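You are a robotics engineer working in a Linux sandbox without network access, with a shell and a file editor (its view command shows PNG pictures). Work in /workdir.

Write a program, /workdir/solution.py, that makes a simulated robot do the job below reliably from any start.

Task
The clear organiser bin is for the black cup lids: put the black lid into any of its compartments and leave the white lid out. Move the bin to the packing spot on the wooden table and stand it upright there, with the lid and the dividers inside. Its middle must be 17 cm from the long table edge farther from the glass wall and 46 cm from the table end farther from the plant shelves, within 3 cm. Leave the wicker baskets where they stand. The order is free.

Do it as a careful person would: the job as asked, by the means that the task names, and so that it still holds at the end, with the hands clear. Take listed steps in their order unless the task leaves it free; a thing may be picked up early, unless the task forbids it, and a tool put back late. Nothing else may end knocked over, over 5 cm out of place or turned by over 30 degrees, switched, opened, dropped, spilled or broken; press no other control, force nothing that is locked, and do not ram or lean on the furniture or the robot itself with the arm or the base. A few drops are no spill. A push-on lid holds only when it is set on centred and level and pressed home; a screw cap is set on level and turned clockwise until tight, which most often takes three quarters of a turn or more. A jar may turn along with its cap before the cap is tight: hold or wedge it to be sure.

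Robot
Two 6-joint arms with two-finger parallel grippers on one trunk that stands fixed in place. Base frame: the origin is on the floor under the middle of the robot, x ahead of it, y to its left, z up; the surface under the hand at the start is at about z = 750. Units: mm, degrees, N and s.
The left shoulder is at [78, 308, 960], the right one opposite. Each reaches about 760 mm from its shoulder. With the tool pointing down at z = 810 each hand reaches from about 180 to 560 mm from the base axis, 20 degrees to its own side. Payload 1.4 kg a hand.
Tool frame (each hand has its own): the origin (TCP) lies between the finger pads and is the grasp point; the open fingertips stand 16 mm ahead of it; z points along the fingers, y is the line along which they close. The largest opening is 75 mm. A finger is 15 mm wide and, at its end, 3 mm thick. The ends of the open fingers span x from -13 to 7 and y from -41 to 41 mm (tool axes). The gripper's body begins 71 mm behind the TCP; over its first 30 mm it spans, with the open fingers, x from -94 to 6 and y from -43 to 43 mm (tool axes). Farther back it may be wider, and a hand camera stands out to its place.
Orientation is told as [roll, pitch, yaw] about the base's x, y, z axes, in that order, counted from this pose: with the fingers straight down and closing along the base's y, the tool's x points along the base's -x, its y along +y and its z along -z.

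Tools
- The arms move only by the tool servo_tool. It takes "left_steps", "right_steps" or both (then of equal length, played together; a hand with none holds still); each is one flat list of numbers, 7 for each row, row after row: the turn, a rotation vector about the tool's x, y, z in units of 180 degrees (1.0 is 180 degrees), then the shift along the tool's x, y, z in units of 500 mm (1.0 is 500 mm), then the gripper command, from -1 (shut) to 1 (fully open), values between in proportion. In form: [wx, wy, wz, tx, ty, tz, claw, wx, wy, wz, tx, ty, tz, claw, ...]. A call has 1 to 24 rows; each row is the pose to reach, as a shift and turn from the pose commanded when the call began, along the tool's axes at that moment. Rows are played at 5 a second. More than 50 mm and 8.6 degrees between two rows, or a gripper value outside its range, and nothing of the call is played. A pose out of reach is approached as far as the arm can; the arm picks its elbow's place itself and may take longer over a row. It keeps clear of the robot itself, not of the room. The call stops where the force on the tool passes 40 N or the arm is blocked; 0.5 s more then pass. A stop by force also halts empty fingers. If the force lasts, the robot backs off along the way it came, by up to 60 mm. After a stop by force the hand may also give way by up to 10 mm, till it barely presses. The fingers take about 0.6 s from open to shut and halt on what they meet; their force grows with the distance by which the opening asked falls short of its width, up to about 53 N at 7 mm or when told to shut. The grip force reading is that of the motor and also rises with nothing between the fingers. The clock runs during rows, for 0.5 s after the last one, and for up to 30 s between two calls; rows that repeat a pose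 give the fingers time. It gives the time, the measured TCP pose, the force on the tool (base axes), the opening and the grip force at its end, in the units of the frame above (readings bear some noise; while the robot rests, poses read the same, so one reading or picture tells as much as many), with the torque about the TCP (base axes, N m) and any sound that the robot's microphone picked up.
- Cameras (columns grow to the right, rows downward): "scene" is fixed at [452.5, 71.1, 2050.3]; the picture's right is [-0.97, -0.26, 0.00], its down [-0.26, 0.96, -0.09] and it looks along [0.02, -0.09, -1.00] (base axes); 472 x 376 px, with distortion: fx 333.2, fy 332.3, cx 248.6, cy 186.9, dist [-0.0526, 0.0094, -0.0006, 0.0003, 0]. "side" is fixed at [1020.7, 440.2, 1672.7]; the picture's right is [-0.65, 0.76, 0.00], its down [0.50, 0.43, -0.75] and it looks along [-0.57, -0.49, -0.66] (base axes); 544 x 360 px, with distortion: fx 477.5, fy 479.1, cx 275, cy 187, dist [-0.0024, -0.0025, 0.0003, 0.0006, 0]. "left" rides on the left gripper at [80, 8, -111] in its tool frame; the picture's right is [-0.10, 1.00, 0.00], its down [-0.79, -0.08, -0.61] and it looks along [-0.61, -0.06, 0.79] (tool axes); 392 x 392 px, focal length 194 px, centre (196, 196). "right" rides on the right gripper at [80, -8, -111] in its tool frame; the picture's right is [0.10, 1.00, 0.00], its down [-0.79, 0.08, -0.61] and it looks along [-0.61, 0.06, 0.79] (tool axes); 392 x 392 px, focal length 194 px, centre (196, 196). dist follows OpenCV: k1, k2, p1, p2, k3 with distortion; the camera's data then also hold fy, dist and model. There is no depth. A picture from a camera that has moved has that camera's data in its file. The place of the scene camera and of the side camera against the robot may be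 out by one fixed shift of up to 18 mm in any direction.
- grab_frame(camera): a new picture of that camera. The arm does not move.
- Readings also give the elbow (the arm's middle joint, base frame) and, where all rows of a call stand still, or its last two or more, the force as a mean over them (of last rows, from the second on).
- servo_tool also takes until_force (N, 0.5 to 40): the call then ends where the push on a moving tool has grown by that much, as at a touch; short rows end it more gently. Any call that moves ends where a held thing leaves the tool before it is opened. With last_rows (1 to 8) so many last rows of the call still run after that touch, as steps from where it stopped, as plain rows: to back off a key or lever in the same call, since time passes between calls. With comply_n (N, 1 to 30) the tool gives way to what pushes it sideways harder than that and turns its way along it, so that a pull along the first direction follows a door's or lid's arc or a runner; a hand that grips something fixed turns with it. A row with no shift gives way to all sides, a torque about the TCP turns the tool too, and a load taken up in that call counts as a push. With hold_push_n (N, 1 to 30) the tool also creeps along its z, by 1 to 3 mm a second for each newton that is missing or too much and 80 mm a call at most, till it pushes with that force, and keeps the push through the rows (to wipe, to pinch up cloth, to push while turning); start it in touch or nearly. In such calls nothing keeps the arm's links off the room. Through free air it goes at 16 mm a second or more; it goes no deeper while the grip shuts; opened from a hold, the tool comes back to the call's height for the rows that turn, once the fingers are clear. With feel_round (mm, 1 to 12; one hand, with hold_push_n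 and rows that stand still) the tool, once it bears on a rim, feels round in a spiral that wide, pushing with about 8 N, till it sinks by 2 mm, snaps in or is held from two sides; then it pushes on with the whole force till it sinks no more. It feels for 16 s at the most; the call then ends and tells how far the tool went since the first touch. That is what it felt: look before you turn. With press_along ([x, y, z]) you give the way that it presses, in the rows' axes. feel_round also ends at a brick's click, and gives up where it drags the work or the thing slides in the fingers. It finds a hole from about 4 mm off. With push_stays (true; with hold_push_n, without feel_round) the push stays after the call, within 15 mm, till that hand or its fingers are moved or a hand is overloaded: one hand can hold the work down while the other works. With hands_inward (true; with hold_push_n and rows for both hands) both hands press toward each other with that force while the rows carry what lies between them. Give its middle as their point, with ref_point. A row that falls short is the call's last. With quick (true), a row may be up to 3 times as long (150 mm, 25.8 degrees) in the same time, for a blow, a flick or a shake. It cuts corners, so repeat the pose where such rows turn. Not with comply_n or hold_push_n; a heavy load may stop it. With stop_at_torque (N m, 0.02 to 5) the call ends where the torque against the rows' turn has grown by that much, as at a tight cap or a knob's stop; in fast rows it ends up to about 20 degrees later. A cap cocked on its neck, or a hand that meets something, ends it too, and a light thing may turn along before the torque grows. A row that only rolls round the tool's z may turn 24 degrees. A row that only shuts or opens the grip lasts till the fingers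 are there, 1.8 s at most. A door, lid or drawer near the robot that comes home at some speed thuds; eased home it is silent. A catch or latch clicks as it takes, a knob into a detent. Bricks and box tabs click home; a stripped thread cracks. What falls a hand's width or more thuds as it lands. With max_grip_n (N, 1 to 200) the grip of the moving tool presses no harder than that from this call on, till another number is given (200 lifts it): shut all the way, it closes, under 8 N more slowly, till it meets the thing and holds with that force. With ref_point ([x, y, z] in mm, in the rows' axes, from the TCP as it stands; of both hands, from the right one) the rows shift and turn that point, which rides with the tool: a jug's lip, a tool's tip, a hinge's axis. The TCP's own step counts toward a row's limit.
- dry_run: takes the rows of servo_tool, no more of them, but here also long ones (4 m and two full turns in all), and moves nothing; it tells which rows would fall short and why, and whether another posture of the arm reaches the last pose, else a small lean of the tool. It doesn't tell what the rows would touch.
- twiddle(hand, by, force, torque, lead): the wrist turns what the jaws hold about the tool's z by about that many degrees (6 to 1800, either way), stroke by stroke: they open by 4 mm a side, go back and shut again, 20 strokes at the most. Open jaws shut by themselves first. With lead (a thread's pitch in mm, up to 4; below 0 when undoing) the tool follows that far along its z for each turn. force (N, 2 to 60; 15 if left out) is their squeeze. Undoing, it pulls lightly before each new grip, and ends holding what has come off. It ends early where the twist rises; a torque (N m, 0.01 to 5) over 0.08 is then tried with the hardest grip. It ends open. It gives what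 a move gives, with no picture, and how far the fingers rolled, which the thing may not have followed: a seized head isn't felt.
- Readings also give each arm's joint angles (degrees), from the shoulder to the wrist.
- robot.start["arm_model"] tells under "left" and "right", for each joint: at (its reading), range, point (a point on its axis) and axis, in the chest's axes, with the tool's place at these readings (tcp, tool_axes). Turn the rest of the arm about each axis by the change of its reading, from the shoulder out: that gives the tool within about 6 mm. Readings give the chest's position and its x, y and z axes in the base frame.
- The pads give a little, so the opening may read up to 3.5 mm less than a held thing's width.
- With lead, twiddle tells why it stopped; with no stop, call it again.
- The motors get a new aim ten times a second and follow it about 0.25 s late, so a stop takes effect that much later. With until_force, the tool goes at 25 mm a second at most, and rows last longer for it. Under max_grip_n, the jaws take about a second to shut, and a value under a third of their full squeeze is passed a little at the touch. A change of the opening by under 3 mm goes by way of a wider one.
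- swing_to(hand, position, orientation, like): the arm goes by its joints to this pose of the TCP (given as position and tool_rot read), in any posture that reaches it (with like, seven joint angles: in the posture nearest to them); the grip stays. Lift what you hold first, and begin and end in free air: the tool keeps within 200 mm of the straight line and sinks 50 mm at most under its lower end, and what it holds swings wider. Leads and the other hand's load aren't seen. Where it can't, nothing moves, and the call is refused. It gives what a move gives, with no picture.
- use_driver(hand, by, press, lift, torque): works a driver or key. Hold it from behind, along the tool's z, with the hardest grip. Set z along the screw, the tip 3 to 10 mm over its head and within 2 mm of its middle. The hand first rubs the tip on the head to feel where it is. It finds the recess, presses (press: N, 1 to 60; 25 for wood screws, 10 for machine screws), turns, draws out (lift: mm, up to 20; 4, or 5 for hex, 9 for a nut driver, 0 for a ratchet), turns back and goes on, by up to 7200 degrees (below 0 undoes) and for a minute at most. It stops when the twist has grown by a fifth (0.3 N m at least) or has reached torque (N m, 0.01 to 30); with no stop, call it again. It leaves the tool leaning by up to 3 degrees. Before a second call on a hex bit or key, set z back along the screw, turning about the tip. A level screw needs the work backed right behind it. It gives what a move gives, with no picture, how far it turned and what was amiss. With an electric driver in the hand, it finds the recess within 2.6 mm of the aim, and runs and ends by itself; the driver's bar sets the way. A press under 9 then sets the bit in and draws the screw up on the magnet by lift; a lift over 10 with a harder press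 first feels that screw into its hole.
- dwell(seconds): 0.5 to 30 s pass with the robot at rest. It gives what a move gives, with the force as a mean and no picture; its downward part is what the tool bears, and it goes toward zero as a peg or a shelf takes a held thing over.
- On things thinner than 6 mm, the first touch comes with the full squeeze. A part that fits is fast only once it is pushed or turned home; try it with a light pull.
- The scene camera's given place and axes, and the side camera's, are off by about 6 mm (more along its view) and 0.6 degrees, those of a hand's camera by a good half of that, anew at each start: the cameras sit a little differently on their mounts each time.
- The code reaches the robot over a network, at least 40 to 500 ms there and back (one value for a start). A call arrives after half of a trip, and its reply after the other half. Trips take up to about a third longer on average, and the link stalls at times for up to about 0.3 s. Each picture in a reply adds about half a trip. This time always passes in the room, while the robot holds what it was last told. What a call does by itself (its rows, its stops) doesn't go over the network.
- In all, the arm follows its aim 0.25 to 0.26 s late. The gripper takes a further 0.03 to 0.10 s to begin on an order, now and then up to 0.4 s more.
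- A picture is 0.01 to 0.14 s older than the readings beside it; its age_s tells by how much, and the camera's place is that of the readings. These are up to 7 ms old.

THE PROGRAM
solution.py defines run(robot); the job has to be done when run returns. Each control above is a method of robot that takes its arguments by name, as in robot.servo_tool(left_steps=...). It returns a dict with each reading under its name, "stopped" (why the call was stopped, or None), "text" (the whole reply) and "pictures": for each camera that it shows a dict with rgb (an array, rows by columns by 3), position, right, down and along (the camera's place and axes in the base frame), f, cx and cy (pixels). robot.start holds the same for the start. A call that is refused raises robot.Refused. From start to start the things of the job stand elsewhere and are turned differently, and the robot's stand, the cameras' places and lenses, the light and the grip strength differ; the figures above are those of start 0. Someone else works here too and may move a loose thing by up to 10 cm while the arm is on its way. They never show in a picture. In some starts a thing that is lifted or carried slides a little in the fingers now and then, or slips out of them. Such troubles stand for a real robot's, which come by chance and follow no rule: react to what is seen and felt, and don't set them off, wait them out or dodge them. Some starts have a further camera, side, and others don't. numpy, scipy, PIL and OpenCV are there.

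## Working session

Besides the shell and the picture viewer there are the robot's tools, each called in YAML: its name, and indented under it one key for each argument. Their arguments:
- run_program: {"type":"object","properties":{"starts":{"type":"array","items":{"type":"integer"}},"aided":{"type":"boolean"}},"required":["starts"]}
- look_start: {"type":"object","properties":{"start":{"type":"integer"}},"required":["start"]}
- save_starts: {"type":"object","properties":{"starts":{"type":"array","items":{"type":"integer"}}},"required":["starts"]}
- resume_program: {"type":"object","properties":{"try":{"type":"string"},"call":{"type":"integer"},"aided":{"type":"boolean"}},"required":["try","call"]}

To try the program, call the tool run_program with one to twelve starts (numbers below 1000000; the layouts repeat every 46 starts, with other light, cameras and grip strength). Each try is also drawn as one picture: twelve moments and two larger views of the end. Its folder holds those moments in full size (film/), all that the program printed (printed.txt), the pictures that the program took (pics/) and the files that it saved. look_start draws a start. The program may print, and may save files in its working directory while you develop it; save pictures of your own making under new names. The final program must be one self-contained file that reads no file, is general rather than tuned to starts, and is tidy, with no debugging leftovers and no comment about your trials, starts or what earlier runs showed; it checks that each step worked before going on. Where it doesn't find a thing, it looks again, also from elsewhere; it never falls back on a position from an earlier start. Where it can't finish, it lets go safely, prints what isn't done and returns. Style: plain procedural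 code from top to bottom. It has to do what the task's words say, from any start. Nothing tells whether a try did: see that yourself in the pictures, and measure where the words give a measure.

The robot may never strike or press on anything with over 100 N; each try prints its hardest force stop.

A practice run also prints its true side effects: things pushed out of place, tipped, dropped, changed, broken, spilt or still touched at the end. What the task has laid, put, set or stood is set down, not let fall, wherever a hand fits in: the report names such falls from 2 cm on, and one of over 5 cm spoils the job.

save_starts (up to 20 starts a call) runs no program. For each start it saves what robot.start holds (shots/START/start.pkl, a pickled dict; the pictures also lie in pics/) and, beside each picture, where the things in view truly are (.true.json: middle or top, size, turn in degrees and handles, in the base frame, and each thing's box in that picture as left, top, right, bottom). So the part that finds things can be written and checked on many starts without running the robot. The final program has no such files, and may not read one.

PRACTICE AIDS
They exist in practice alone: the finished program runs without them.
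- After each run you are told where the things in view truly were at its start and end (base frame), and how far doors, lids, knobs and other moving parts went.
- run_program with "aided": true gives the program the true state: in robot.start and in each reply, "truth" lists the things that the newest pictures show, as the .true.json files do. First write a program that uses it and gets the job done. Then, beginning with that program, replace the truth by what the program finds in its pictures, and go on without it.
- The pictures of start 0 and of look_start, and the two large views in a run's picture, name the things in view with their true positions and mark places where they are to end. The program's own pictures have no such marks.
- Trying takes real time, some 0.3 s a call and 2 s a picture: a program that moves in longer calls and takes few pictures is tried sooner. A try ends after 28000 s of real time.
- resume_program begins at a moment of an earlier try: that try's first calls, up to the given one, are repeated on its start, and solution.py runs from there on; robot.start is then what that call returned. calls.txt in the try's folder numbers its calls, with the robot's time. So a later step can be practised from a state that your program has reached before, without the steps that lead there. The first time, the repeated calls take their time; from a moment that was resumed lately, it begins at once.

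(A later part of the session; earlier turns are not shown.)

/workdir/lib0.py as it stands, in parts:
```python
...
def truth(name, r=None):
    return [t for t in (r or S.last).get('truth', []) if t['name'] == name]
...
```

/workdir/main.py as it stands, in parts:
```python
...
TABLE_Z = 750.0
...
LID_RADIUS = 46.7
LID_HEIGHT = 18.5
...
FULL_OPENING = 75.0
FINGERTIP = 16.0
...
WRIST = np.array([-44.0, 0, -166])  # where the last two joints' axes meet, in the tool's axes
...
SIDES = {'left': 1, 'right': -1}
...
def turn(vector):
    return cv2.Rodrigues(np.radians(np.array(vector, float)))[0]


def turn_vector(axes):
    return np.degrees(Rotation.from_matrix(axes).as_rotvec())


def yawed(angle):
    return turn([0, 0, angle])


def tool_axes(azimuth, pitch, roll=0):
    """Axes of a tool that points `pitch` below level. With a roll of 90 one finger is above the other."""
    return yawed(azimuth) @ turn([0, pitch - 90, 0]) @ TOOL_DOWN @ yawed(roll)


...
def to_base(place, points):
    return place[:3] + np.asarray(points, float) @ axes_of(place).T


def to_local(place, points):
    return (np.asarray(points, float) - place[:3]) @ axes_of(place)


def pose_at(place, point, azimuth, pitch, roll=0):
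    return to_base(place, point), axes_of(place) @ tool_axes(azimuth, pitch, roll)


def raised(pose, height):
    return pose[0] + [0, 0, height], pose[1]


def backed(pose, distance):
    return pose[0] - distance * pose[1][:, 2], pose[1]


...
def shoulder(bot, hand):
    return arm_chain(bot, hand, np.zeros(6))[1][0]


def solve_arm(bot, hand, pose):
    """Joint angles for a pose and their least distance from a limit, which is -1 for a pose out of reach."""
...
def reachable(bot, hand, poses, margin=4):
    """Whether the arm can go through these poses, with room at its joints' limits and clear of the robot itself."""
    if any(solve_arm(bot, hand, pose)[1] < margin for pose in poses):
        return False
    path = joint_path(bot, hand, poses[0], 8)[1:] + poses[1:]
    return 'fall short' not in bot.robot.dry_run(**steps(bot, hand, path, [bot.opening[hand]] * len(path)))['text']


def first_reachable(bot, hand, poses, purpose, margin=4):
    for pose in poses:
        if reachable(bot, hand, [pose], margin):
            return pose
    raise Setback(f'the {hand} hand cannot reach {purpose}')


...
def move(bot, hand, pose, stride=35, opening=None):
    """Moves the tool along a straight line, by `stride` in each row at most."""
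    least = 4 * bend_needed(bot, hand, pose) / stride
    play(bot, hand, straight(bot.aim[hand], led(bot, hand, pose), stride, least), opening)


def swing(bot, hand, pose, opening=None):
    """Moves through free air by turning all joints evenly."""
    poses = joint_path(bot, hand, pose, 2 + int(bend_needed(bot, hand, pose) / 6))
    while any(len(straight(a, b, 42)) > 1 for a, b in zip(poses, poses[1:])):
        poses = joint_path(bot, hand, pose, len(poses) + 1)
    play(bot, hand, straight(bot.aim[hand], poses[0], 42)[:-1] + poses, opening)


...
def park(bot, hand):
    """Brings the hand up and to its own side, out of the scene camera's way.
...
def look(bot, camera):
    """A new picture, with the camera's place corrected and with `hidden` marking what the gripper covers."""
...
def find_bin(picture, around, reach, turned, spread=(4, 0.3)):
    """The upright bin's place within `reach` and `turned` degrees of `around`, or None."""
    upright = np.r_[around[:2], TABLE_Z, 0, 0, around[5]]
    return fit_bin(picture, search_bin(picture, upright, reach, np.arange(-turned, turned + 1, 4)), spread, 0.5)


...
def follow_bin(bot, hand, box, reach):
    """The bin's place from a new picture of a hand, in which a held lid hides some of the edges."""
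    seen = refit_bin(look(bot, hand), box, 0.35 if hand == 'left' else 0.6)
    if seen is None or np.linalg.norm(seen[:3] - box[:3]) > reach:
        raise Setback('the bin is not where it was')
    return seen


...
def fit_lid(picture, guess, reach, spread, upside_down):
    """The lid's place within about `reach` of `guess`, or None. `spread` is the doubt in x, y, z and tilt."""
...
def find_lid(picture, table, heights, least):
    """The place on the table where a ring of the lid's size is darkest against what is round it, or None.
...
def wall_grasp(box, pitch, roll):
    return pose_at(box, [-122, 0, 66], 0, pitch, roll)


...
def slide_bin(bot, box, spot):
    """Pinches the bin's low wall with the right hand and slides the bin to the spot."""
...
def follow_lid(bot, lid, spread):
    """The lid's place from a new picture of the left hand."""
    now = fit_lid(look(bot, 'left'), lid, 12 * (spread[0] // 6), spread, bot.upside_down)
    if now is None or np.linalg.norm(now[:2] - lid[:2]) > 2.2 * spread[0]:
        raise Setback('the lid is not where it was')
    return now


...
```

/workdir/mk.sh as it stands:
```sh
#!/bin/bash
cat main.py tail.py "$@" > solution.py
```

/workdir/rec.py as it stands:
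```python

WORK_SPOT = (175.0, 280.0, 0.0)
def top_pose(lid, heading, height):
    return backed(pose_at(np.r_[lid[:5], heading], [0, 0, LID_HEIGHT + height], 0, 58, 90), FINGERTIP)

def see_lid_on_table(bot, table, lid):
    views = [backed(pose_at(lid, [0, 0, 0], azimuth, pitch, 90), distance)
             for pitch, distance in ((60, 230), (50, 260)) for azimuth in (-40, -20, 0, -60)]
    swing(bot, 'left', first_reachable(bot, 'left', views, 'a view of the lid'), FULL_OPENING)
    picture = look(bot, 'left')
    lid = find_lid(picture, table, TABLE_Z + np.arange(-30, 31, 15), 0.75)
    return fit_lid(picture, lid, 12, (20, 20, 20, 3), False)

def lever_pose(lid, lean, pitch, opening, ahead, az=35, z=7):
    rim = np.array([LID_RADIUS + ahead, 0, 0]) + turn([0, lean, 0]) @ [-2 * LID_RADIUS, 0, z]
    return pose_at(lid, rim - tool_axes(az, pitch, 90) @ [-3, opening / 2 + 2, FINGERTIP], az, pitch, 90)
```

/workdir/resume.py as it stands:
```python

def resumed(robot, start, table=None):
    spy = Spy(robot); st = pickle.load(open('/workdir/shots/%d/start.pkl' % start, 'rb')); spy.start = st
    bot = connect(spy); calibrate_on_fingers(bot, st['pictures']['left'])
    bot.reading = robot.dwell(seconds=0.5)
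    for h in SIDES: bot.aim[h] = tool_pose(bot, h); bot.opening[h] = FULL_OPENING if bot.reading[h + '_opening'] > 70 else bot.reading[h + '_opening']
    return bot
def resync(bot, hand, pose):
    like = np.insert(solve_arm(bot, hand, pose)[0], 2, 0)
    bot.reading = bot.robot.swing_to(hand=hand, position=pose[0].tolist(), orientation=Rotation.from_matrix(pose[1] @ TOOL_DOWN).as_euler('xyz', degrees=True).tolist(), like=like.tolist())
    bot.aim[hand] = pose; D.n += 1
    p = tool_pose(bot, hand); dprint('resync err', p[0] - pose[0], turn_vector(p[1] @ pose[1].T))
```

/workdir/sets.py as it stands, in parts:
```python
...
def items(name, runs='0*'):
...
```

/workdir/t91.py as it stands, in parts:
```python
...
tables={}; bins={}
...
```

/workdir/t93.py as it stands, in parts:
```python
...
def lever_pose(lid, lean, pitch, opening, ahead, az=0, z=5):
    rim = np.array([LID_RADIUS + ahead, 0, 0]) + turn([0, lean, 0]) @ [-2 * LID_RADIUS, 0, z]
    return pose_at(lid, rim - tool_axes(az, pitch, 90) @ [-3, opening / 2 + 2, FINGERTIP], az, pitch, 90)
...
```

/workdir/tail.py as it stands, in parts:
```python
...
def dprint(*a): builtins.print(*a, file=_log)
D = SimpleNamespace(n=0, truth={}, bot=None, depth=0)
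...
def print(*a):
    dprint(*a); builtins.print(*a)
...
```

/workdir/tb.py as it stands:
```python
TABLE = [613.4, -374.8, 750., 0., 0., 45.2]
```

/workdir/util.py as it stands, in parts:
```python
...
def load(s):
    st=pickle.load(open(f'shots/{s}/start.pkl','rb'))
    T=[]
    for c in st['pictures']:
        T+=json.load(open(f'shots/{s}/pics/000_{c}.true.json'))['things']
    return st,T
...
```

View /workdir/v/a.png

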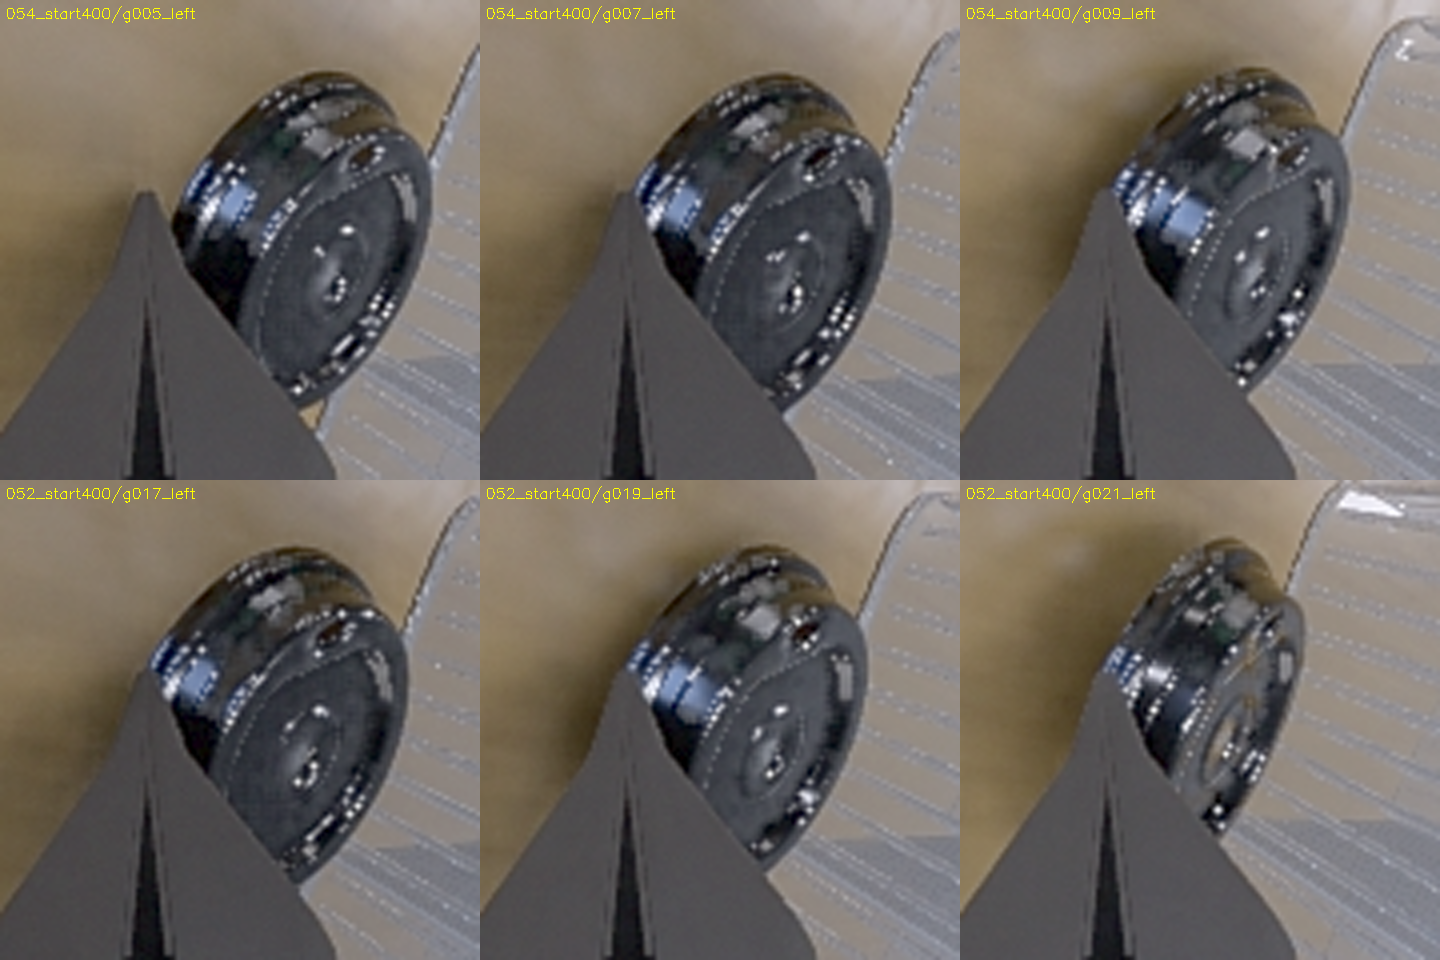

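```bash
cd /workdir; cat > t94.py <<'EOF'
exec(open('t93.py').read().split("T=[t for")[0])
T=[t for k,t in sorted(tables.items(),key=lambda kv:kv[0][::-1])]
T=[T[i] for i in (0,2,6,8,9,10,11,13)]
def job(a):
    x,y,yaw,az=a; ms=[];mr=[];pl=[]
    for table in T:
        box=np.r_[to_base(table,(x,y,0)),0,0,table[5]+yaw]
        lid=np.r_[to_base(box,(-163,0,0)),0,0,box[5]]
        P=[lever_pose(lid,0,48,0,-20,az),lever_pose(lid,45,48,0,30,az),lever_pose(lid,62,30,22,40,az)]
        ms.append(round(min(solve_arm(bot,'left',p)[1] for p in P)))
        pl.append(round(to_base(box,[(-124,172,0),(-112,190,0),(-124,-172,0)])[:,0].min()))
        if az==0: mr.append(round(max(min(solve_arm(bot,'right',backed(wall_grasp(box,78,roll),d))[1] for d in (0,70)) for roll in (90,-90))))
    return a,ms,mr,min(pl)
if __name__=='__main__':
    with Pool(2) as p:
        for a,ms,mr,pl in p.map(job,list(product((280,340),(260,340,420),(-30,-45),(0,-15)))): print(a,'L',ms,'R',mr,pl)
EOF
time python t94.py; python - <<'EOF'
import pickle
st=pickle.load(open('/workdir/shots/1/start.pkl','rb')); print(st['arm_model']['left']['range'])
EOF
```

```text
(280, 260, -30, 0) L [-1, -1, 9, -1, 35, 39, 35, 39] R [44, 42, 44, 39, 19, -1, 19, 4] 267
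(280, 260, -30, -15) L [-1, -1, 39, 10, 47, 51, 46, 51] R [] 267
(280, 260, -45, 0) L [-1, -1, 41, 27, 48, 52, 41, 37] R [43, 35, 39, 31, -1, -1, -1, -1] 251
(280, 260, -45, -15) L [-1, -1, 31, 26, 44, 40, 30, 28] R [] 251
(280, 340, -30, 0) L [-1, -1, 51, 44, 35, 39, 34, 39] R [45, 40, 41, 35, 20, 6, 12, -1] 267
(280, 340, -30, -15) L [26, -1, 41, 35, 46, 51, 33, 31] R [] 267
(280, 340, -45, 0) L [41, 8, 39, 33, 46, 42, 23, 18] R [40, 32, 34, 25, -1, -1, -1, -1] 251
(280, 340, -45, -15) L [31, 26, 29, 22, 35, 33, 13, 10] R [] 251
(280, 420, -30, 0) L [51, 34, 51, 43, 34, 39, 29, 24] R [42, 36, 35, 28, 15, -1, -1, -1] 267
(280, 420, -30, -15) L [42, 36, 39, 32, 37, 36, 14, 12] R [] 267
(280, 420, -45, 0) L [40, 34, 34, 30, 27, 23, 8, 1] R [36, 27, 27, 14, -1, -1, -1, -1] 251
(280, 420, -45, -15) L [29, 23, 25, 17, 17, 14, -1, -1] R [] 251
(340, 260, -30, 0) L [-1, -1, -1, -1, 40, 42, 40, 44] R [45, 35, 42, 32, -1, -1, 4, -1] 327
(340, 260, -30, -15) L [-1, -1, 26, -1, 52, 48, 51, 47] R [] 327
(340, 260, -45, 0) L [-1, -1, 38, -1, 51, 47, 37, 36] R [40, 26, 35, 21, -1, -1, -1, -1] 311
(340, 260, -45, -15) L [-1, -1, 28, 3, 39, 35, 28, 29] R [] 311
(340, 340, -30, 0) L [-1, -1, 49, 26, 40, 44, 40, 39] R [43, 33, 38, 27, 3, -1, -1, -1] 327
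(340, 340, -30, -15) L [4, -1, 37, 32, 52, 47, 31, 29] R [] 327
(340, 340, -45, 0) L [27, -1, 36, 31, 42, 41, 18, 17] R [36, 22, 30, 11, -1, -1, -1, -1] 311
(340, 340, -45, -15) L [28, -1, 25, 18, 33, 34, 9, 11] R [] 311
(340, 420, -30, 0) L [43, 7, 46, 40, 40, 44, 24, 20] R [39, 29, 32, 17, -1, -1, -1, -1] 327
(340, 420, -30, -15) L [38, 31, 35, 29, 36, 33, 12, 10] R [] 327
(340, 420, -45, 0) L [36, 31, 33, 27, 22, 22, -1, -1] R [31, 14, 21, -1, -1, -1, -1, -1] 311
(340, 420, -45, -15) L [26, 19, 20, 12, 14, 15, -1, -1] R [] 311
[[-148.0, 173.0], [-88.0, 118.0], [0.0, 0.0], [2.0, 175.0], [-88.0, 88.0], [2.0, 178.0], [-118.0, 118.0]]
real	0m19.455s
user	0m30.311s
sys	0m0.262s
```

```bash
cd /workdir; grep -n "TRUE" runs/046_start400/log.txt | tail -8; grep -n "TRUE\|fit_lid\|find_lid" runs/049_start400/log.txt | head -30 | cut -c1-150
cat > y4.py <<'EOF'

def run(robot):
    bot = resumed(robot, 400); bot.opening['left'] = FULL_OPENING
    D.truth['white'] = dict(centre=[56, 467, 759])
    table = np.array(TABLE); bot.table_yaw = table[5]
    for h in SIDES:
        azimuth = bot.table_yaw + 75 * SIDES[h]
        resync(bot, h, (np.r_[shoulder(bot, h)[:2], 1020] + yawed(azimuth) @ [300, 0, 0], tool_axes(azimuth, 75)))
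    middle = np.r_[to_base(table, [300, 420, 0]), table[3:]]
    for along in (420, 380, 340, 300, 260):
        work = np.r_[to_base(table, [270, along, 0]), 0, 0, table[5] - 22]
        lid = np.r_[to_base(work, [-163, 0, 0]), work[3:]]
        P = [raised(lever_pose(lid, 0, 48, 0, -50, 0), 40), lever_pose(lid, 0, 48, 0, -50, 0), lever_pose(lid, 45, 48, 0, 0, 0), lever_pose(lid, 62, 30, 22, 10, 0)]
        ok = reachable(bot, 'left', P); dprint(along, ok)
        if ok: break
    box = find_bin(look(bot, 'scene'), middle, 380, 32)
    slide_bin(bot, box, work)
    park(bot, 'right')
    picture = look(bot, 'scene')
    box = find_bin(picture, middle, 380, 32)
    lid0 = find_lid(picture, table, [TABLE_Z], 0.72)
    lid = see_lid_on_table(bot, table, lid0)
    goal = to_base(box, [-185, 0, 0]) + lid[:3] - lid0[:3]
    heading = table[5] - 45
    swing(bot, 'left', top_pose(lid, heading, 70), 0)
    lid = follow_lid(bot, lid, (12, 12, 12, 2.5))
    for _ in range(8):
        way = np.r_[goal[:2] - lid[:2], 0, 0, 0, 0]
        if np.linalg.norm(way) < 12: break
        move(bot, 'left', top_pose(lid, heading, 14), 15)
        lid = follow_lid(bot, lid, (7, 7, 5, 1))
        move(bot, 'left', top_pose(lid, heading, -5), 8)
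        lid = lid + way * min(1, 120 / np.linalg.norm(way))
        move(bot, 'left', top_pose(lid, heading, -5), 14)
        move(bot, 'left', top_pose(lid, heading, 25), 15)
        lid = follow_lid(bot, lid, (20, 20, 5, 1.5))
    lid[5] = box[5]
    move(bot, 'left', top_pose(lid, heading, 60), 15)
    move(bot, 'left', raised(lever_pose(lid, 0, 48, 0, -12, 0), 40), 15)
    lid = follow_lid(bot, lid, (12, 12, 8, 2))
    seen = follow_bin(bot, 'left', box, 70)
    dprint('MARK', D.n, repr(lid), repr(seen), to_local(seen, lid[:3]))
    look(bot, 'scene')
EOF
./mk.sh resume.py rec.py y4.py tb.py
```

```text
2:      TRUE clear organiser bin [541.0, 122.0, 838.0] yaw -45.0 tilt 0 [750.0, 926.0]
3:      TRUE large basket lid [247.0, 601.0, 849.0] yaw -45.0 tilt 0 [845.0, 853.0]
4:      TRUE large lidded basket [247.0, 601.0, 797.0] yaw -45.0 tilt 0 [750.0, 845.0]
36:      TRUE clear organiser bin [430.0, 68.0, 838.0] yaw -45.0 tilt 0 [750.0, 926.0]
39:      TRUE clear organiser bin [422.0, 66.0, 838.0] yaw -45.0 tilt 0 [750.0, 926.0]
69:      TRUE black [244.0, 483.0, 863.0] yaw -45.0 tilt 0 [853.0, 872.0]
73:      TRUE black [242.0, 480.0, 863.0] yaw -45.0 tilt 0 [853.0, 872.0]
120:      TRUE black [315.0, 343.0, 759.0] yaw 98.0 tilt 0 [750.0, 769.0]
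1:      TRUE clear organiser bin [425.0, 66.0, 838.0] yaw -46.0 tilt 0 [750.0, 926.0]
2:      TRUE black [56.0, 467.0, 759.0] yaw -45.0 tilt 0 [750.0, 769.0]
3:      TRUE large basket lid [248.0, 601.0, 849.0] yaw -45.0 tilt 0 [845.0, 853.0]
4:      TRUE large lidded basket [248.0, 601.0, 797.0] yaw -45.0 tilt 0 [750.0, 845.0]
45:      TRUE clear organiser bin [549.0, -43.0, 838.0] yaw -42.0 tilt 0 [750.0, 926.0]
48:      TRUE clear organiser bin [554.0, -54.0, 838.0] yaw -42.0 tilt 0 [750.0, 926.0]
60:    27 find_lid [314.  322.8 750.    0.    0.   45.2]
67:    33 find_lid [336.6 334.2 750.    0.    0.   45.2]
68:    33 fit_lid [340.5 335.  748.8   1.2   1.   45.2]
71:    35 fit_lid [330.8 329.  743.6   2.1   1.3  45.2]
74:    37 fit_lid [330.7 327.  745.7   2.1   1.4  45.2]
81:      TRUE black [366.0, 210.0, 759.0] yaw 164.0 tilt 0 [750.0, 769.0]
82:      TRUE black [56.0, 467.0, 759.0] yaw -45.0 tilt 0 [750.0, 769.0]
83:    41 fit_lid [367.6 213.3 748.1   1.8   1.3  45.2]
86:      TRUE black [366.0, 210.0, 759.0] yaw 164.0 tilt 0 [750.0, 769.0]
87:      TRUE black [56.0, 467.0, 759.0] yaw -45.0 tilt 0 [750.0, 769.0]
88:    43 fit_lid [367.8 214.2 747.7   1.8   1.3  45.2]
95:      TRUE black [381.0, 132.0, 759.0] yaw 164.0 tilt 0 [750.0, 769.0]
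96:    47 fit_lid [383.9 135.  749.8   1.7   1.3  45.2]
```

resume_program:
  try: "046_start400"
  call: 78
  aided: true

```text
start 400: the program crashed; ended at 283 s after 69 calls; force stops 0; side effects: none; picture: runs/055_start400/film.png
truly, at the start (base frame, mm): cup lid middle [247.0, 488.0, 863.0], turned -45.0 degrees; clear organiser bin middle [541.0, 122.0, 838.0], turned -45.0 degrees; wooden table top [438.0, 438.0, 750.0], turned -45.0 degrees; large basket lid middle [247.0, 601.0, 849.0], turned -45.0 degrees; large lidded basket middle [247.0, 601.0, 797.0], turned -45.0 degrees; cup lid middle [56.0, 467.0, 759.0], turned -45.0 degrees; medium basket lid middle [163.0, 1039.0, 844.0], turned -45.0 degrees; small lidded basket middle [157.0, 1045.0, 888.0], turned -39.0 degrees; short divider middle [582.0, 78.0, 818.0], turned 45.0 degrees; medium lidded basket middle [163.0, 1039.0, 795.0], turned -45.0 degrees; long divider middle [537.0, 119.0, 818.0], turned -45.0 degrees
truly, at the end (base frame, mm): cup lid middle [490.0, -66.0, 759.0], turned -154.0 degrees; clear organiser bin middle [652.0, -13.0, 838.0], turned -62.0 degrees; wooden table top [438.0, 438.0, 750.0], turned -45.0 degrees; long divider middle [647.0, -15.0, 818.0], turned -62.0 degrees; short divider middle [622.0, 39.0, 818.0], turned 28.0 degrees; short divider middle [678.0, -67.0, 818.0], turned 28.0 degrees
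Traceback (most recent call last):
  File "solution.py", line 1204, in run
    move(bot, 'left', raised(lever_pose(lid, 0, 48, 0, -12, 0), 40), 15)
    ~~~~^^^^^^^^^^^^^^^^^^^^^^^^^^^^^^^^^^^^^^^^^^^^^^^^^^^^^^^^^^^^^^^^
  File "solution.py", line 1123, in g
    r = f(*a, **k); show(r, a); return r
  File "solution.py", line 246, in move
    least = 4 * bend_needed(bot, hand, pose) / stride
                ~~~~~~~~~~~^^^^^^^^^^^^^^^^^
  File "solution.py", line 240, in bend_needed
    raise Setback(f'a pose is out of reach of the {hand} hand')
<run_path>.Setback: a pose is out of reach of the left hand
```

```bash
cd /workdir; cat runs/055_start400/log.txt | grep -v shift | cut -c1-200 | sed 's/  */ /g'
```

```text
 TRUE clear organiser bin [425.0, 66.0, 838.0] yaw -46.0 tilt 0 [750.0, 926.0]
 TRUE black [56.0, 467.0, 759.0] yaw -45.0 tilt 0 [750.0, 769.0]
 TRUE large basket lid [248.0, 601.0, 849.0] yaw -45.0 tilt 0 [845.0, 853.0]
 TRUE large lidded basket [248.0, 601.0, 797.0] yaw -45.0 tilt 0 [750.0, 845.0]
 1 swing_to left [ 1.1 -2.1 -0.2]
resync err [ 1.1 -2.1 -0.2] [-0.4 0.2 -0.4]
 3 swing_to right [-0.6 -0.1 -1.1]
resync err [-0.6 -0.1 -1.1] [0. 0.2 0.1]
 5 dry run left hand would fall short: row 7, 8, 10 (row 7: joint 6 at its end (1 is at the shoulder); short by 104.0 mm and 220.0 degrees; another posture of th
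420 False
 6 dry run left hand would fall short: row 7, 10 (row 7: joint 6 at its end (1 is at the shoulder); short by 115.0 mm and 219.0 degrees; another posture of the a
380 False
 7 dry run left hand would fall short: row 7, 10 (row 7: joint 4 at its end (1 is at the shoulder); short by 153.0 mm and 269.0 degrees; another posture of the a
340 False
 8 dry run left hand would fall short: row 7, 8, 9, 10 (row 7: joint 4 at its end (1 is at the shoulder); short by 187.0 mm and 301.0 degrees; another posture of
300 False
260 False
 TRUE black [331.0, 323.0, 759.0] yaw 163.0 tilt 0 [750.0, 769.0]
 9 fit_bin [409.1 66.9 746.8 0. 0. 44.5]
 9 clear_of_robot [619.2 -0. 750. 0. 0. 23.2]
 9 choose_wall_grasp (85, 90)
 11 165s swing right 13 p [323.7, -18.9, 984.3] F [-2.1, -2.3, -0.6] open 43.8 0.1 q [40 11 93 60 89 85] 
 err [ 1.6 -0.2 1.6] [ 0. -0.2 0.1]
 12 fit_bin [414.3 69.2 758. 0.9 2.3 45. ]
 12 clear_of_robot [619.2 -0. 750. 0. 0. 23.2]
 12 choose_wall_grasp (85, 90)
 13 174s move right 3 p [327.9, -25.3, 895.8] F [-2.1, -2.1, 1.2] open 43.8 0.0 q [38 24 96 57 87 83] 
 err [-1.4 -1.8 -0.1] [ 0.1 -0.2 0.1]
 14 fit_bin [418.1 68.7 759.6 1. 2.5 44.6]
 14 clear_of_robot [619.2 -0. 750. 0. 0. 23.2]
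 15 184s move right 5 p [334.0, -17.7, 829.3] F [0.2, -0.3, 1.5] open 43.8 0.0 q [ 38 31 101 44 87 84] 
 err [-0.2 0.4 1.4] [-0. -0.2 0.2]
 16 186s set_fingers right 4 p [332.7, -18.5, 826.6] F [-2.4, -3.0, 1.3] open 2.8 55.0 q [ 38 31 101 44 87 84] 
 17 fit_bin [409. 67. 746.5 0.1 0. 44.5]
 19 191s slide_bin right 13 p [511.7, -46.6, 826.0] F [-12.0, -2.5, -0.8] open 2.8 54.7 q [24 61 49 67 88 88] 
 TRUE clear organiser bin [622.0, 10.0, 838.0] yaw -63.0 tilt 0 [750.0, 926.0]
 20 fit_bin [605.9 11.1 746.8 0. 0. 27.3]
 22 194s slide_bin right 2 p [525.4, -57.8, 826.1] F [-11.8, -3.3, -1.4] open 2.8 54.6 q [22 64 43 70 88 86] 
 TRUE clear organiser bin [636.0, -2.0, 838.0] yaw -63.0 tilt 0 [750.0, 926.0]
 23 fit_bin [619.5 -0.8 747.2 0. 0. 26.7]
 24 196s let_go_of_bin right 1 p [525.4, -57.3, 826.6] F [-9.9, -2.9, -1.2] open 2.8 55.3 q [22 64 42 70 88 86] 
 25 198s set_fingers right 4 p [524.7, -56.4, 826.5] F [-0.2, -1.0, -0.7] open 39.9 0.1 q [22 64 42 70 88 86] 
 26 200s move right 4 p [519.8, -62.2, 877.1] F [12.3, 4.5, 0.7] open 39.9 0.0 q [22 65 29 83 88 86] 
 err [-2.3 -2. -9.2] [-0.3 0.9 -0.3]
 28 203s move right 5 p [520.5, -62.8, 994.5] F [7.4, 3.5, 2.2] open 39.9 0.1 q [21 38 56 64 86 86] 
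 err [ 0.7 -0.6 -5.5] [-0.3 0.2 0. ]
 29 207s swing right 13 p [324.5, -449.9, 1020.6] F [5.6, -2.1, 2.8] open 74.7 0.1 q [-30 3 91 70 90 0] 
 err [ 4.3 -0.9 0.6] [ 0.2 -0.3 -0.3]
 30 swing_to right [ 2.7 -0.3 -0.9]
 31 fit_bin [619.8 -0.8 747.2 0. 0. 26.8]
 31 find_lid [314. 322.8 750. 0. 0. 45.2]
 32 dry first_reachable left hand would fall short: row 7 (row 7: joint 6 at its end (1 is at the shoulder); short by 19.0 mm and 136.0 degrees; no clear posture reaches the 
 33 dry first_reachable left hand would fall short: row 7 (row 7: joint 6 at its end (1 is at the shoulder); short by 26.0 mm and 175.0 degrees; another posture of the arm re
 35 220s swing left 24 p [261.0, 312.6, 957.4] F [3.8, -0.1, 1.2] open 74.9 0.0 q [ 16 -10 122 66 114 1] 
 36 222s swing left 5 p [233.2, 238.9, 950.1] F [2.8, -1.3, 2.0] open 74.9 0.0 q [ 46 -12 127 66 120 1] 
 err [ 0.3 -2.3 0.9] [-0.3 0.3 0.1]
 37 find_lid [336.6 334.2 750. 0. 0. 45.2]
 37 fit_lid [340.6 335. 748.5 1. 0.8 45.2]
 38 227s swing left 9 p [335.4, 333.5, 852.5] F [1.7, 0.7, 1.8] open 0.3 0.0 q [ 4 -14 157 6 93 -87] 
 err [1.8 0.3 1.8] [ 0.3 -0. -0.1]
 39 fit_lid [330.8 328.5 743.2 2.1 1.1 45.2]
 40 230s move left 5 p [322.5, 324.8, 787.8] F [-1.0, 0.3, 0.1] open 0.3 0.1 q [ 8 4 165 -19 96 -84] 
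 err [-0.7 -2. -1.5] [-0.2 0.4 0.1]
 41 fit_lid [330.5 327.2 745.7 2.1 1.2 45.2]
 42 233s move left 4 p [335.3, 325.7, 781.3] F [-1.9, -0.9, 8.2] open 0.3 0.0 q [ 7 10 166 -30 96 -85] 
 err [12.7 -0.5 8.3] [ 0. -3.3 0.2]
 43 236s move left 9 p [376.6, 215.9, 783.2] F [-3.0, 4.6, 6.2] open 0.3 0.1 q [ 32 20 146 -15 110 -63] 
 err [11.8 2. 10.2] [ 1. -3.6 1. ]
 44 237s move left 3 p [366.2, 211.8, 803.1] F [0.2, 1.4, -2.8] open 0.3 0.1 q [ 32 14 145 -4 108 -62] 
 err [ 0.8 -1. 0.2] [ 0.2 -0.1 0.1]
 TRUE black [382.0, 217.0, 759.0] yaw 165.0 tilt 0 [750.0, 769.0]
 45 fit_lid [383.8 220.7 748.4 1.8 1.1 45.2]
 46 241s move left 2 p [375.2, 220.5, 794.2] F [-1.8, 0.4, 0.9] open 0.3 0.0 q [ 29 16 145 -8 106 -65] 
 err [-1.1 1.3 -0.4] [0.1 0.1 0.1]
 47 fit_lid [383.8 222. 747.6 1.9 1.2 45.2]
 48 243s move left 3 p [386.2, 219.3, 783.2] F [-2.5, -1.2, 6.2] open 0.3 0.1 q [ 29 20 145 -15 107 -66] 
 err [10.3 -1.7 8.3] [-0.5 -2.6 0.1]
 49 246s move left 9 p [418.4, 119.8, 785.9] F [-4.0, 4.9, 5.6] open 0.3 0.0 q [ 42 34 119 5 115 -53] 
 err [ 4.6 12.6 11. ] [ 3.4 -1.9 1.4]
 50 248s move left 3 p [414.3, 108.1, 803.0] F [1.4, -0.7, -2.0] open 0.3 0.1 q [ 42 30 118 10 112 -53] 
 err [-0.1 1.9 -1.8] [ 0.4 -0. 0.2]
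 TRUE black [416.0, 132.0, 759.0] yaw 171.0 tilt 0 [750.0, 769.0]
 TRUE clear organiser bin [639.0, -5.0, 838.0] yaw -63.0 tilt 0 [750.0, 926.0]
 51 fit_lid [417.4 133.8 750.3 1.9 1. 45.2]
 52 251s move left 3 p [408.4, 134.4, 794.1] F [3.3, -3.6, -1.7] open 0.3 0.1 q [ 39 28 124 4 110 -55] 
 err [-1.2 2.2 -2.4] [0.2 0.4 0. ]
 53 fit_lid [418.7 135.6 749.2 1.8 1. 45.2]
 54 254s move left 4 p [411.6, 134.3, 784.9] F [-3.0, 0.1, 6.5] open 0.3 0.1 q [ 39 30 125 0 111 -56] 
 err [ 0.9 -0.4 8.5] [ 0.1 -0.8 0.3]
 55 257s move left 10 p [451.5, 22.0, 786.9] F [-4.1, 5.0, 3.0] open 0.3 0.1 q [ 47 47 92 19 115 -47] 
 err [ 5.2 1.9 10.5] [ 0.4 -1.7 0.6]
 56 258s move left 3 p [445.9, 21.7, 802.6] F [0.4, 0.2, -2.9] open 0.3 0.1 q [ 48 45 90 24 114 -47] 
 err [-0.9 2.6 -3.7] [1. 0.3 0.2]
 TRUE black [430.0, 41.0, 759.0] yaw -155.0 tilt 0 [750.0, 769.0]
 TRUE clear organiser bin [652.0, -13.0, 838.0] yaw -62.0 tilt 0 [750.0, 926.0]
 57 fit_lid [431.7 40.8 750.6 1.9 0.9 45.2]
 58 262s move left 3 p [423.5, 40.7, 794.8] F [3.6, -4.7, -2.1] open 0.3 0.1 q [ 48 41 101 18 114 -47] 
 err [-0.5 1.4 -1.9] [0.7 0.3 0.1]
 59 fit_lid [432. 41.1 751.3 1.8 0.9 45.2]
 60 264s move left 4 p [427.2, 37.9, 786.5] F [-2.4, 1.7, 4.3] open 0.3 0.0 q [ 48 42 102 14 114 -47] 
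 err [ 3.2 -2.3 8.1] [-0.7 -0.9 0.1]
 61 268s move left 15 p [476.3, -67.6, 788.8] F [-5.5, 8.7, 3.2] open 0.3 0.0 q [ 52 66 53 40 116 -43] 
 err [ 4.1 2.1 10.4] [ 0.2 -1.6 0.5]
 62 270s move left 3 p [471.4, -67.5, 803.1] F [5.2, -5.4, -3.5] open 0.3 0.0 q [ 52 66 50 46 116 -42] 
 err [-1.3 3.2 -5.3] [ 1. -0. 0.3]
 TRUE black [483.0, -57.0, 759.0] yaw -154.0 tilt 0 [750.0, 769.0]
 63 fit_lid [483.9 -58.3 753.6 1.7 0.8 45.2]
 64 274s move left 2 p [474.4, -58.7, 793.2] F [4.1, -7.4, -2.5] open 0.3 0.1 q [ 51 64 55 41 115 -43] 
 err [-1.7 0.9 -6.6] [0.5 0.2 0.2]
 65 fit_lid [485.7 -56. 753.3 1.5 0.8 45.2]
 66 276s move left 4 p [481.3, -61.4, 788.6] F [4.0, -6.6, 3.2] open 0.3 0.0 q [ 51 64 57 37 116 -44] 
 err [ 3.7 -4.6 8.1] [-0.4 -1.6 -0.3]
 67 278s move left 2 p [479.1, -70.8, 789.1] F [-3.4, 4.7, 1.6] open 0.3 0.1 q [ 52 67 51 41 116 -43] 
 err [ 4.1 -0.3 8.6] [-0.2 -1.1 0.1]
 68 279s move left 3 p [474.8, -68.8, 802.3] F [-1.2, 1.8, -2.4] open 0.3 0.0 q [ 52 67 47 47 115 -43] 
 err [-0.6 2.5 -8.2] [1.2 0.6 0.1]
 TRUE black [490.0, -66.0, 759.0] yaw -154.0 tilt 0 [750.0, 769.0]
 69 fit_lid [490.8 -67. 753.7 1.5 0.7 45.2]
 70 283s move left 3 p [482.4, -69.5, 840.4] F [1.9, -4.4, -1.9] open 0.3 0.0 q [ 51 66 41 54 115 -43] 
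 err [-1. -0.1 -5.4] [0.5 0.5 0.1]
```

```bash
cd /workdir; cat > t95.py <<'EOF'
exec(open('t93.py').read().split("T=[t for")[0])
T=[t for k,t in sorted(tables.items(),key=lambda kv:kv[0][::-1])]
T=[T[i] for i in (0,2,6,8,9,10,11,12,13)]
def job(a):
    x,y,yaw,az=a; ms=[];mr=[];pl=[]
    for table in T:
        box=np.r_[to_base(table,(x,y,0)),0,0,table[5]+yaw]
        lid=np.r_[to_base(box,(-163,0,0)),0,0,box[5]]
        P=[raised(lever_pose(lid,0,48,0,-30,az),40),lever_pose(lid,0,48,0,-30,az),lever_pose(lid,45,48,0,30,az),lever_pose(lid,62,30,22,40,az)]
        ms.append(round(min(solve_arm(bot,'left',p)[1] for p in P)))
        pl.append(round((P[1][0]+P[1][1]@WRIST)[0]))
        b=box.copy(); b[:3]=to_base(box,[30,0,0])
        mr.append(round(max(min(solve_arm(bot,'right',backed(wall_grasp(b,p,roll),d))[1] for d in (0,70)) for roll in (90,-90) for p in (78,62))))
    return a,ms,mr,pl
if __name__=='__main__':
    with Pool(2) as p:
        for a,ms,mr,pl in p.map(job,list(product((250,280),(300,360,420),(-20,-30,-40),(0,)))): print(a,'L',ms,'R',mr,pl)
EOF
time python t95.py; python - <<'EOF'
import json
for t in json.load(open('/workdir/shots/0/pics/000_scene.true.json'))['things']: print({k:v for k,v in t.items() if k!='box'})
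EOF
```

```text
(250, 300, -20, 0) L [-1, -1, -1, -1, 14, 27, 29, 31, 30] R [39, 44, 42, 51, 39, 40, 51, 45, 48] [75, 175, 75, 175, 282, 318, 212, 282, 247]
(250, 300, -30, 0) L [-1, -1, 44, 29, 33, 37, 32, 36, 36] R [43, 52, 43, 58, 51, 38, 51, 38, 34] [95, 195, 95, 195, 254, 290, 184, 254, 219]
(250, 300, -40, 0) L [-1, -1, 47, 40, 40, 45, 39, 45, 38] R [45, 59, 45, 49, 47, 18, 40, 15, 2] [126, 226, 126, 226, 236, 272, 166, 236, 201]
(250, 360, -20, 0) L [-1, -1, 40, 37, 29, 31, 28, 30, 30] R [40, 48, 44, 58, 46, 46, 55, 47, 43] [75, 175, 75, 175, 240, 276, 170, 240, 205]
(250, 360, -30, 0) L [16, -1, 49, 47, 33, 36, 31, 36, 35] R [45, 56, 45, 51, 53, 37, 45, 33, 24] [95, 195, 95, 195, 211, 247, 141, 211, 176]
(250, 360, -40, 0) L [46, 27, 45, 38, 39, 45, 30, 35, 24] R [42, 53, 43, 42, 43, 13, 32, -1, -1] [126, 226, 126, 226, 193, 229, 123, 193, 158]
(250, 420, -20, 0) L [25, -1, 41, 49, 28, 30, 28, 30, 30] R [43, 53, 47, 54, 53, 46, 49, 41, 32] [75, 175, 75, 175, 197, 233, 127, 197, 162]
(250, 420, -30, 0) L [48, 41, 50, 45, 32, 36, 30, 35, 27] R [43, 56, 44, 44, 49, 31, 38, 22, -1] [95, 195, 95, 195, 169, 205, 99, 169, 134]
(250, 420, -40, 0) L [46, 40, 35, 36, 38, 33, 17, 22, 13] R [48, 47, 36, 33, 37, -1, 14, -1, -1] [126, 226, 126, 226, 151, 187, 81, 151, 116]
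(280, 300, -20, 0) L [-1, -1, -1, -1, 23, 31, 30, 32, 32] R [43, 44, 45, 58, 40, 31, 51, 33, 31] [105, 205, 105, 205, 303, 339, 233, 303, 268]
(280, 300, -30, 0) L [-1, -1, 41, 19, 35, 39, 34, 39, 39] R [46, 57, 43, 56, 49, 13, 45, 13, 4] [125, 225, 125, 225, 275, 311, 205, 275, 240]
(280, 300, -40, 0) L [-1, -1, 45, 39, 43, 48, 40, 47, 35] R [43, 57, 51, 47, 34, -1, 26, -1, -1] [156, 256, 156, 256, 257, 293, 187, 257, 222]
(280, 360, -20, 0) L [-1, -1, 42, 31, 30, 32, 29, 32, 32] R [47, 53, 43, 59, 46, 32, 50, 30, 24] [105, 205, 105, 205, 261, 297, 191, 261, 226]
(280, 360, -30, 0) L [9, -1, 52, 45, 35, 39, 33, 39, 38] R [44, 60, 51, 50, 48, 11, 37, -1, -1] [125, 225, 125, 225, 232, 268, 162, 232, 197]
(280, 360, -40, 0) L [42, 16, 43, 37, 42, 44, 27, 32, 21] R [47, 51, 44, 40, 31, -1, 9, -1, -1] [156, 256, 156, 256, 214, 250, 144, 214, 179]
(280, 420, -20, 0) L [21, -1, 43, 52, 29, 32, 29, 32, 32] R [45, 60, 52, 52, 53, 29, 43, 22, 2] [105, 205, 105, 205, 218, 254, 148, 218, 183]
(280, 420, -30, 0) L [51, 34, 50, 43, 34, 39, 29, 36, 24] R [45, 54, 45, 42, 43, -1, 23, -1, -1] [125, 225, 125, 225, 190, 226, 120, 190, 155]
(280, 420, -40, 0) L [44, 38, 36, 34, 35, 30, 14, 19, 8] R [49, 45, 36, 30, 22, -1, -1, -1, -1] [156, 256, 156, 256, 172, 208, 102, 172, 137]
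{'name': 'cup lid', 'centre': [520.0, 270.0, 863.0], 'size': [94.0, 93.0, 19.0], 'yaw': -90.0, 'tilt': 0, 'foot_top_z': [853.0, 872.0]}
{'name': 'clear organiser bin', 'centre': [548.0, -341.0, 838.0], 'size': [395.0, 250.0, 176.0], 'yaw': -90.0, 'tilt': 0, 'foot_top_z': [750.0, 926.0], 'handles': [[555.0, -145.0, 910.0], [555.0, -537.0, 910.0]]}
{'name': 'wooden table', 'top': [620.0, 100.0, 750.0], 'size': [1360.0, 800.0], 'yaw': -90.0}
{'name': 'long divider', 'centre': [543.0, -341.0, 818.0], 'size': [378.0, 3.0, 128.0], 'yaw': -90.0, 'tilt': 0, 'foot_top_z': [754.0, 882.0]}
{'name': 'short divider', 'centre': [546.0, -281.0, 818.0], 'size': [236.0, 3.0, 128.0], 'yaw': 0.0, 'tilt': 0, 'foot_top_z': [754.0, 882.0]}
{'name': 'cup lid', 'centre': [370.0, 331.0, 759.0], 'size': [94.0, 93.0, 19.0], 'yaw': -90.0, 'tilt': 0, 'foot_top_z': [750.0, 769.0]}
{'name': 'short divider', 'centre': [546.0, -401.0, 818.0], 'size': [236.0, 3.0, 128.0], 'yaw': 0.0, 'tilt': 0, 'foot_top_z': [754.0, 882.0]}
{'name': 'large basket lid', 'centre': [600.0, 350.0, 849.0], 'size': [300.0, 220.0, 8.0], 'yaw': -90.0, 'tilt': 0, 'foot_top_z': [845.0, 853.0]}
{'name': 'large lidded basket', 'centre': [600.0, 350.0, 797.0], 'size': [300.0, 220.0, 95.0], 'yaw': -90.0, 'tilt': 0, 'foot_top_z': [750.0, 845.0]}
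real	0m38.025s
user	1m8.242s
sys	0m0.323s
```

```bash
cd /workdir; cat > rec.py <<'EOF'

def steps(bot, hand, poses, openings):
    """The argument that gives servo_tool or dry_run one row for each pose."""
    (position, axes), rotation, rows = bot.aim[hand], np.zeros(3), []
    for pose, opening in zip(poses, openings):
        short = turn_vector(axes.T @ pose[1])
        ways = short, short - 360 * short / max(np.linalg.norm(short), 90)
        rotation = min(ways, key=lambda way: np.linalg.norm(way - rotation))
        rows += [*rotation / 180, *(pose[0] - position) @ axes / 500, 2 * opening / FULL_OPENING - 1]
    return {hand + '_steps': np.array(rows).tolist()}

def top_pose(lid, heading, height):
    return backed(pose_at(np.r_[lid[:5], heading], [0, 0, LID_HEIGHT + height], 0, 58, 90), FINGERTIP)

def see_lid_on_table(bot, table, lid):
    views = [backed(pose_at(lid, [0, 0, 0], azimuth, pitch, 90), distance)
             for pitch, distance in ((60, 230), (50, 260)) for azimuth in (-40, -20, 0, -60)]
    swing(bot, 'left', first_reachable(bot, 'left', views, 'a view of the lid'), FULL_OPENING)
    picture = look(bot, 'left')
    lid = find_lid(picture, table, TABLE_Z + np.arange(-30, 31, 15), 0.75)
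    return fit_lid(picture, lid, 12, (20, 20, 20, 3), False)

def lever_pose(lid, lean, pitch, opening, ahead, az=0, z=5):
    rim = np.array([LID_RADIUS + ahead, 0, 0]) + turn([0, lean, 0]) @ [-2 * LID_RADIUS, 0, z]
    return pose_at(lid, rim - tool_axes(az, pitch, 90) @ [2, opening / 2 + 2, FINGERTIP], az, pitch, 90)
EOF
python - <<'EOF'
s=open('/workdir/y4.py').read()
s=s.replace("for along in (420, 380, 340, 300, 260):","for along in (300,):").replace("[270, along, 0]","[250, along, 0]").replace("table[5] - 22","table[5] - 20")
s=s.replace("""    goal = to_base(box, [-185, 0, 0]) + lid[:3] - lid0[:3]
""","""    box[:3] += lid[:3] - lid0[:3]
""").replace("""        way = np.r_[goal[:2] - lid[:2], 0, 0, 0, 0]
""","""        x, y, _ = to_local(box, lid[:3])
        goal = to_base(box, [-200, 240 * np.sign(y), 0] if x > -185 and abs(y) > 100 else [-195, 0, 0])
        way = np.r_[goal[:2] - lid[:2], 0, 0, 0, 0]
""")
open('/workdir/y4.py','w').write(s)
EOF
./mk.sh resume.py rec.py y4.py tb.py
```

```text
(no output)
```

resume_program:
  try: "046_start400"
  call: 78
  aided: true

```text
start 400: the program crashed; ended at 297 s after 77 calls; force stops 0; side effects: none; picture: runs/056_start400/film.png
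truly, at the start (base frame, mm): cup lid middle [247.0, 488.0, 863.0], turned -45.0 degrees; clear organiser bin middle [541.0, 122.0, 838.0], turned -45.0 degrees; wooden table top [438.0, 438.0, 750.0], turned -45.0 degrees; large basket lid middle [247.0, 601.0, 849.0], turned -45.0 degrees; large lidded basket middle [247.0, 601.0, 797.0], turned -45.0 degrees; cup lid middle [56.0, 467.0, 759.0], turned -45.0 degrees; medium basket lid middle [163.0, 1039.0, 844.0], turned -45.0 degrees; small lidded basket middle [157.0, 1045.0, 888.0], turned -39.0 degrees; short divider middle [582.0, 78.0, 818.0], turned 45.0 degrees; medium lidded basket middle [163.0, 1039.0, 795.0], turned -45.0 degrees; long divider middle [537.0, 119.0, 818.0], turned -45.0 degrees
truly, at the end (base frame, mm): cup lid middle [438.0, -64.0, 759.0], turned 170.0 degrees; clear organiser bin middle [593.0, 12.0, 838.0], turned -62.0 degrees; wooden table top [438.0, 438.0, 750.0], turned -45.0 degrees; long divider middle [589.0, 10.0, 818.0], turned -62.0 degrees; short divider middle [563.0, 64.0, 818.0], turned 28.0 degrees; short divider middle [620.0, -41.0, 818.0], turned 28.0 degrees
Traceback (most recent call last):
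  File "solution.py", line 1215, in run
    move(bot, 'left', raised(lever_pose(lid, 0, 48, 0, -12, 0), 40), 15)
    ~~~~^^^^^^^^^^^^^^^^^^^^^^^^^^^^^^^^^^^^^^^^^^^^^^^^^^^^^^^^^^^^^^^^
  File "solution.py", line 1123, in g
    r = f(*a, **k); show(r, a); return r
  File "solution.py", line 246, in move
    least = 4 * bend_needed(bot, hand, pose) / stride
                ~~~~~~~~~~~^^^^^^^^^^^^^^^^^
  File "solution.py", line 240, in bend_needed
    raise Setback(f'a pose is out of reach of the {hand} hand')
<run_path>.Setback: a pose is out of reach of the left hand
```

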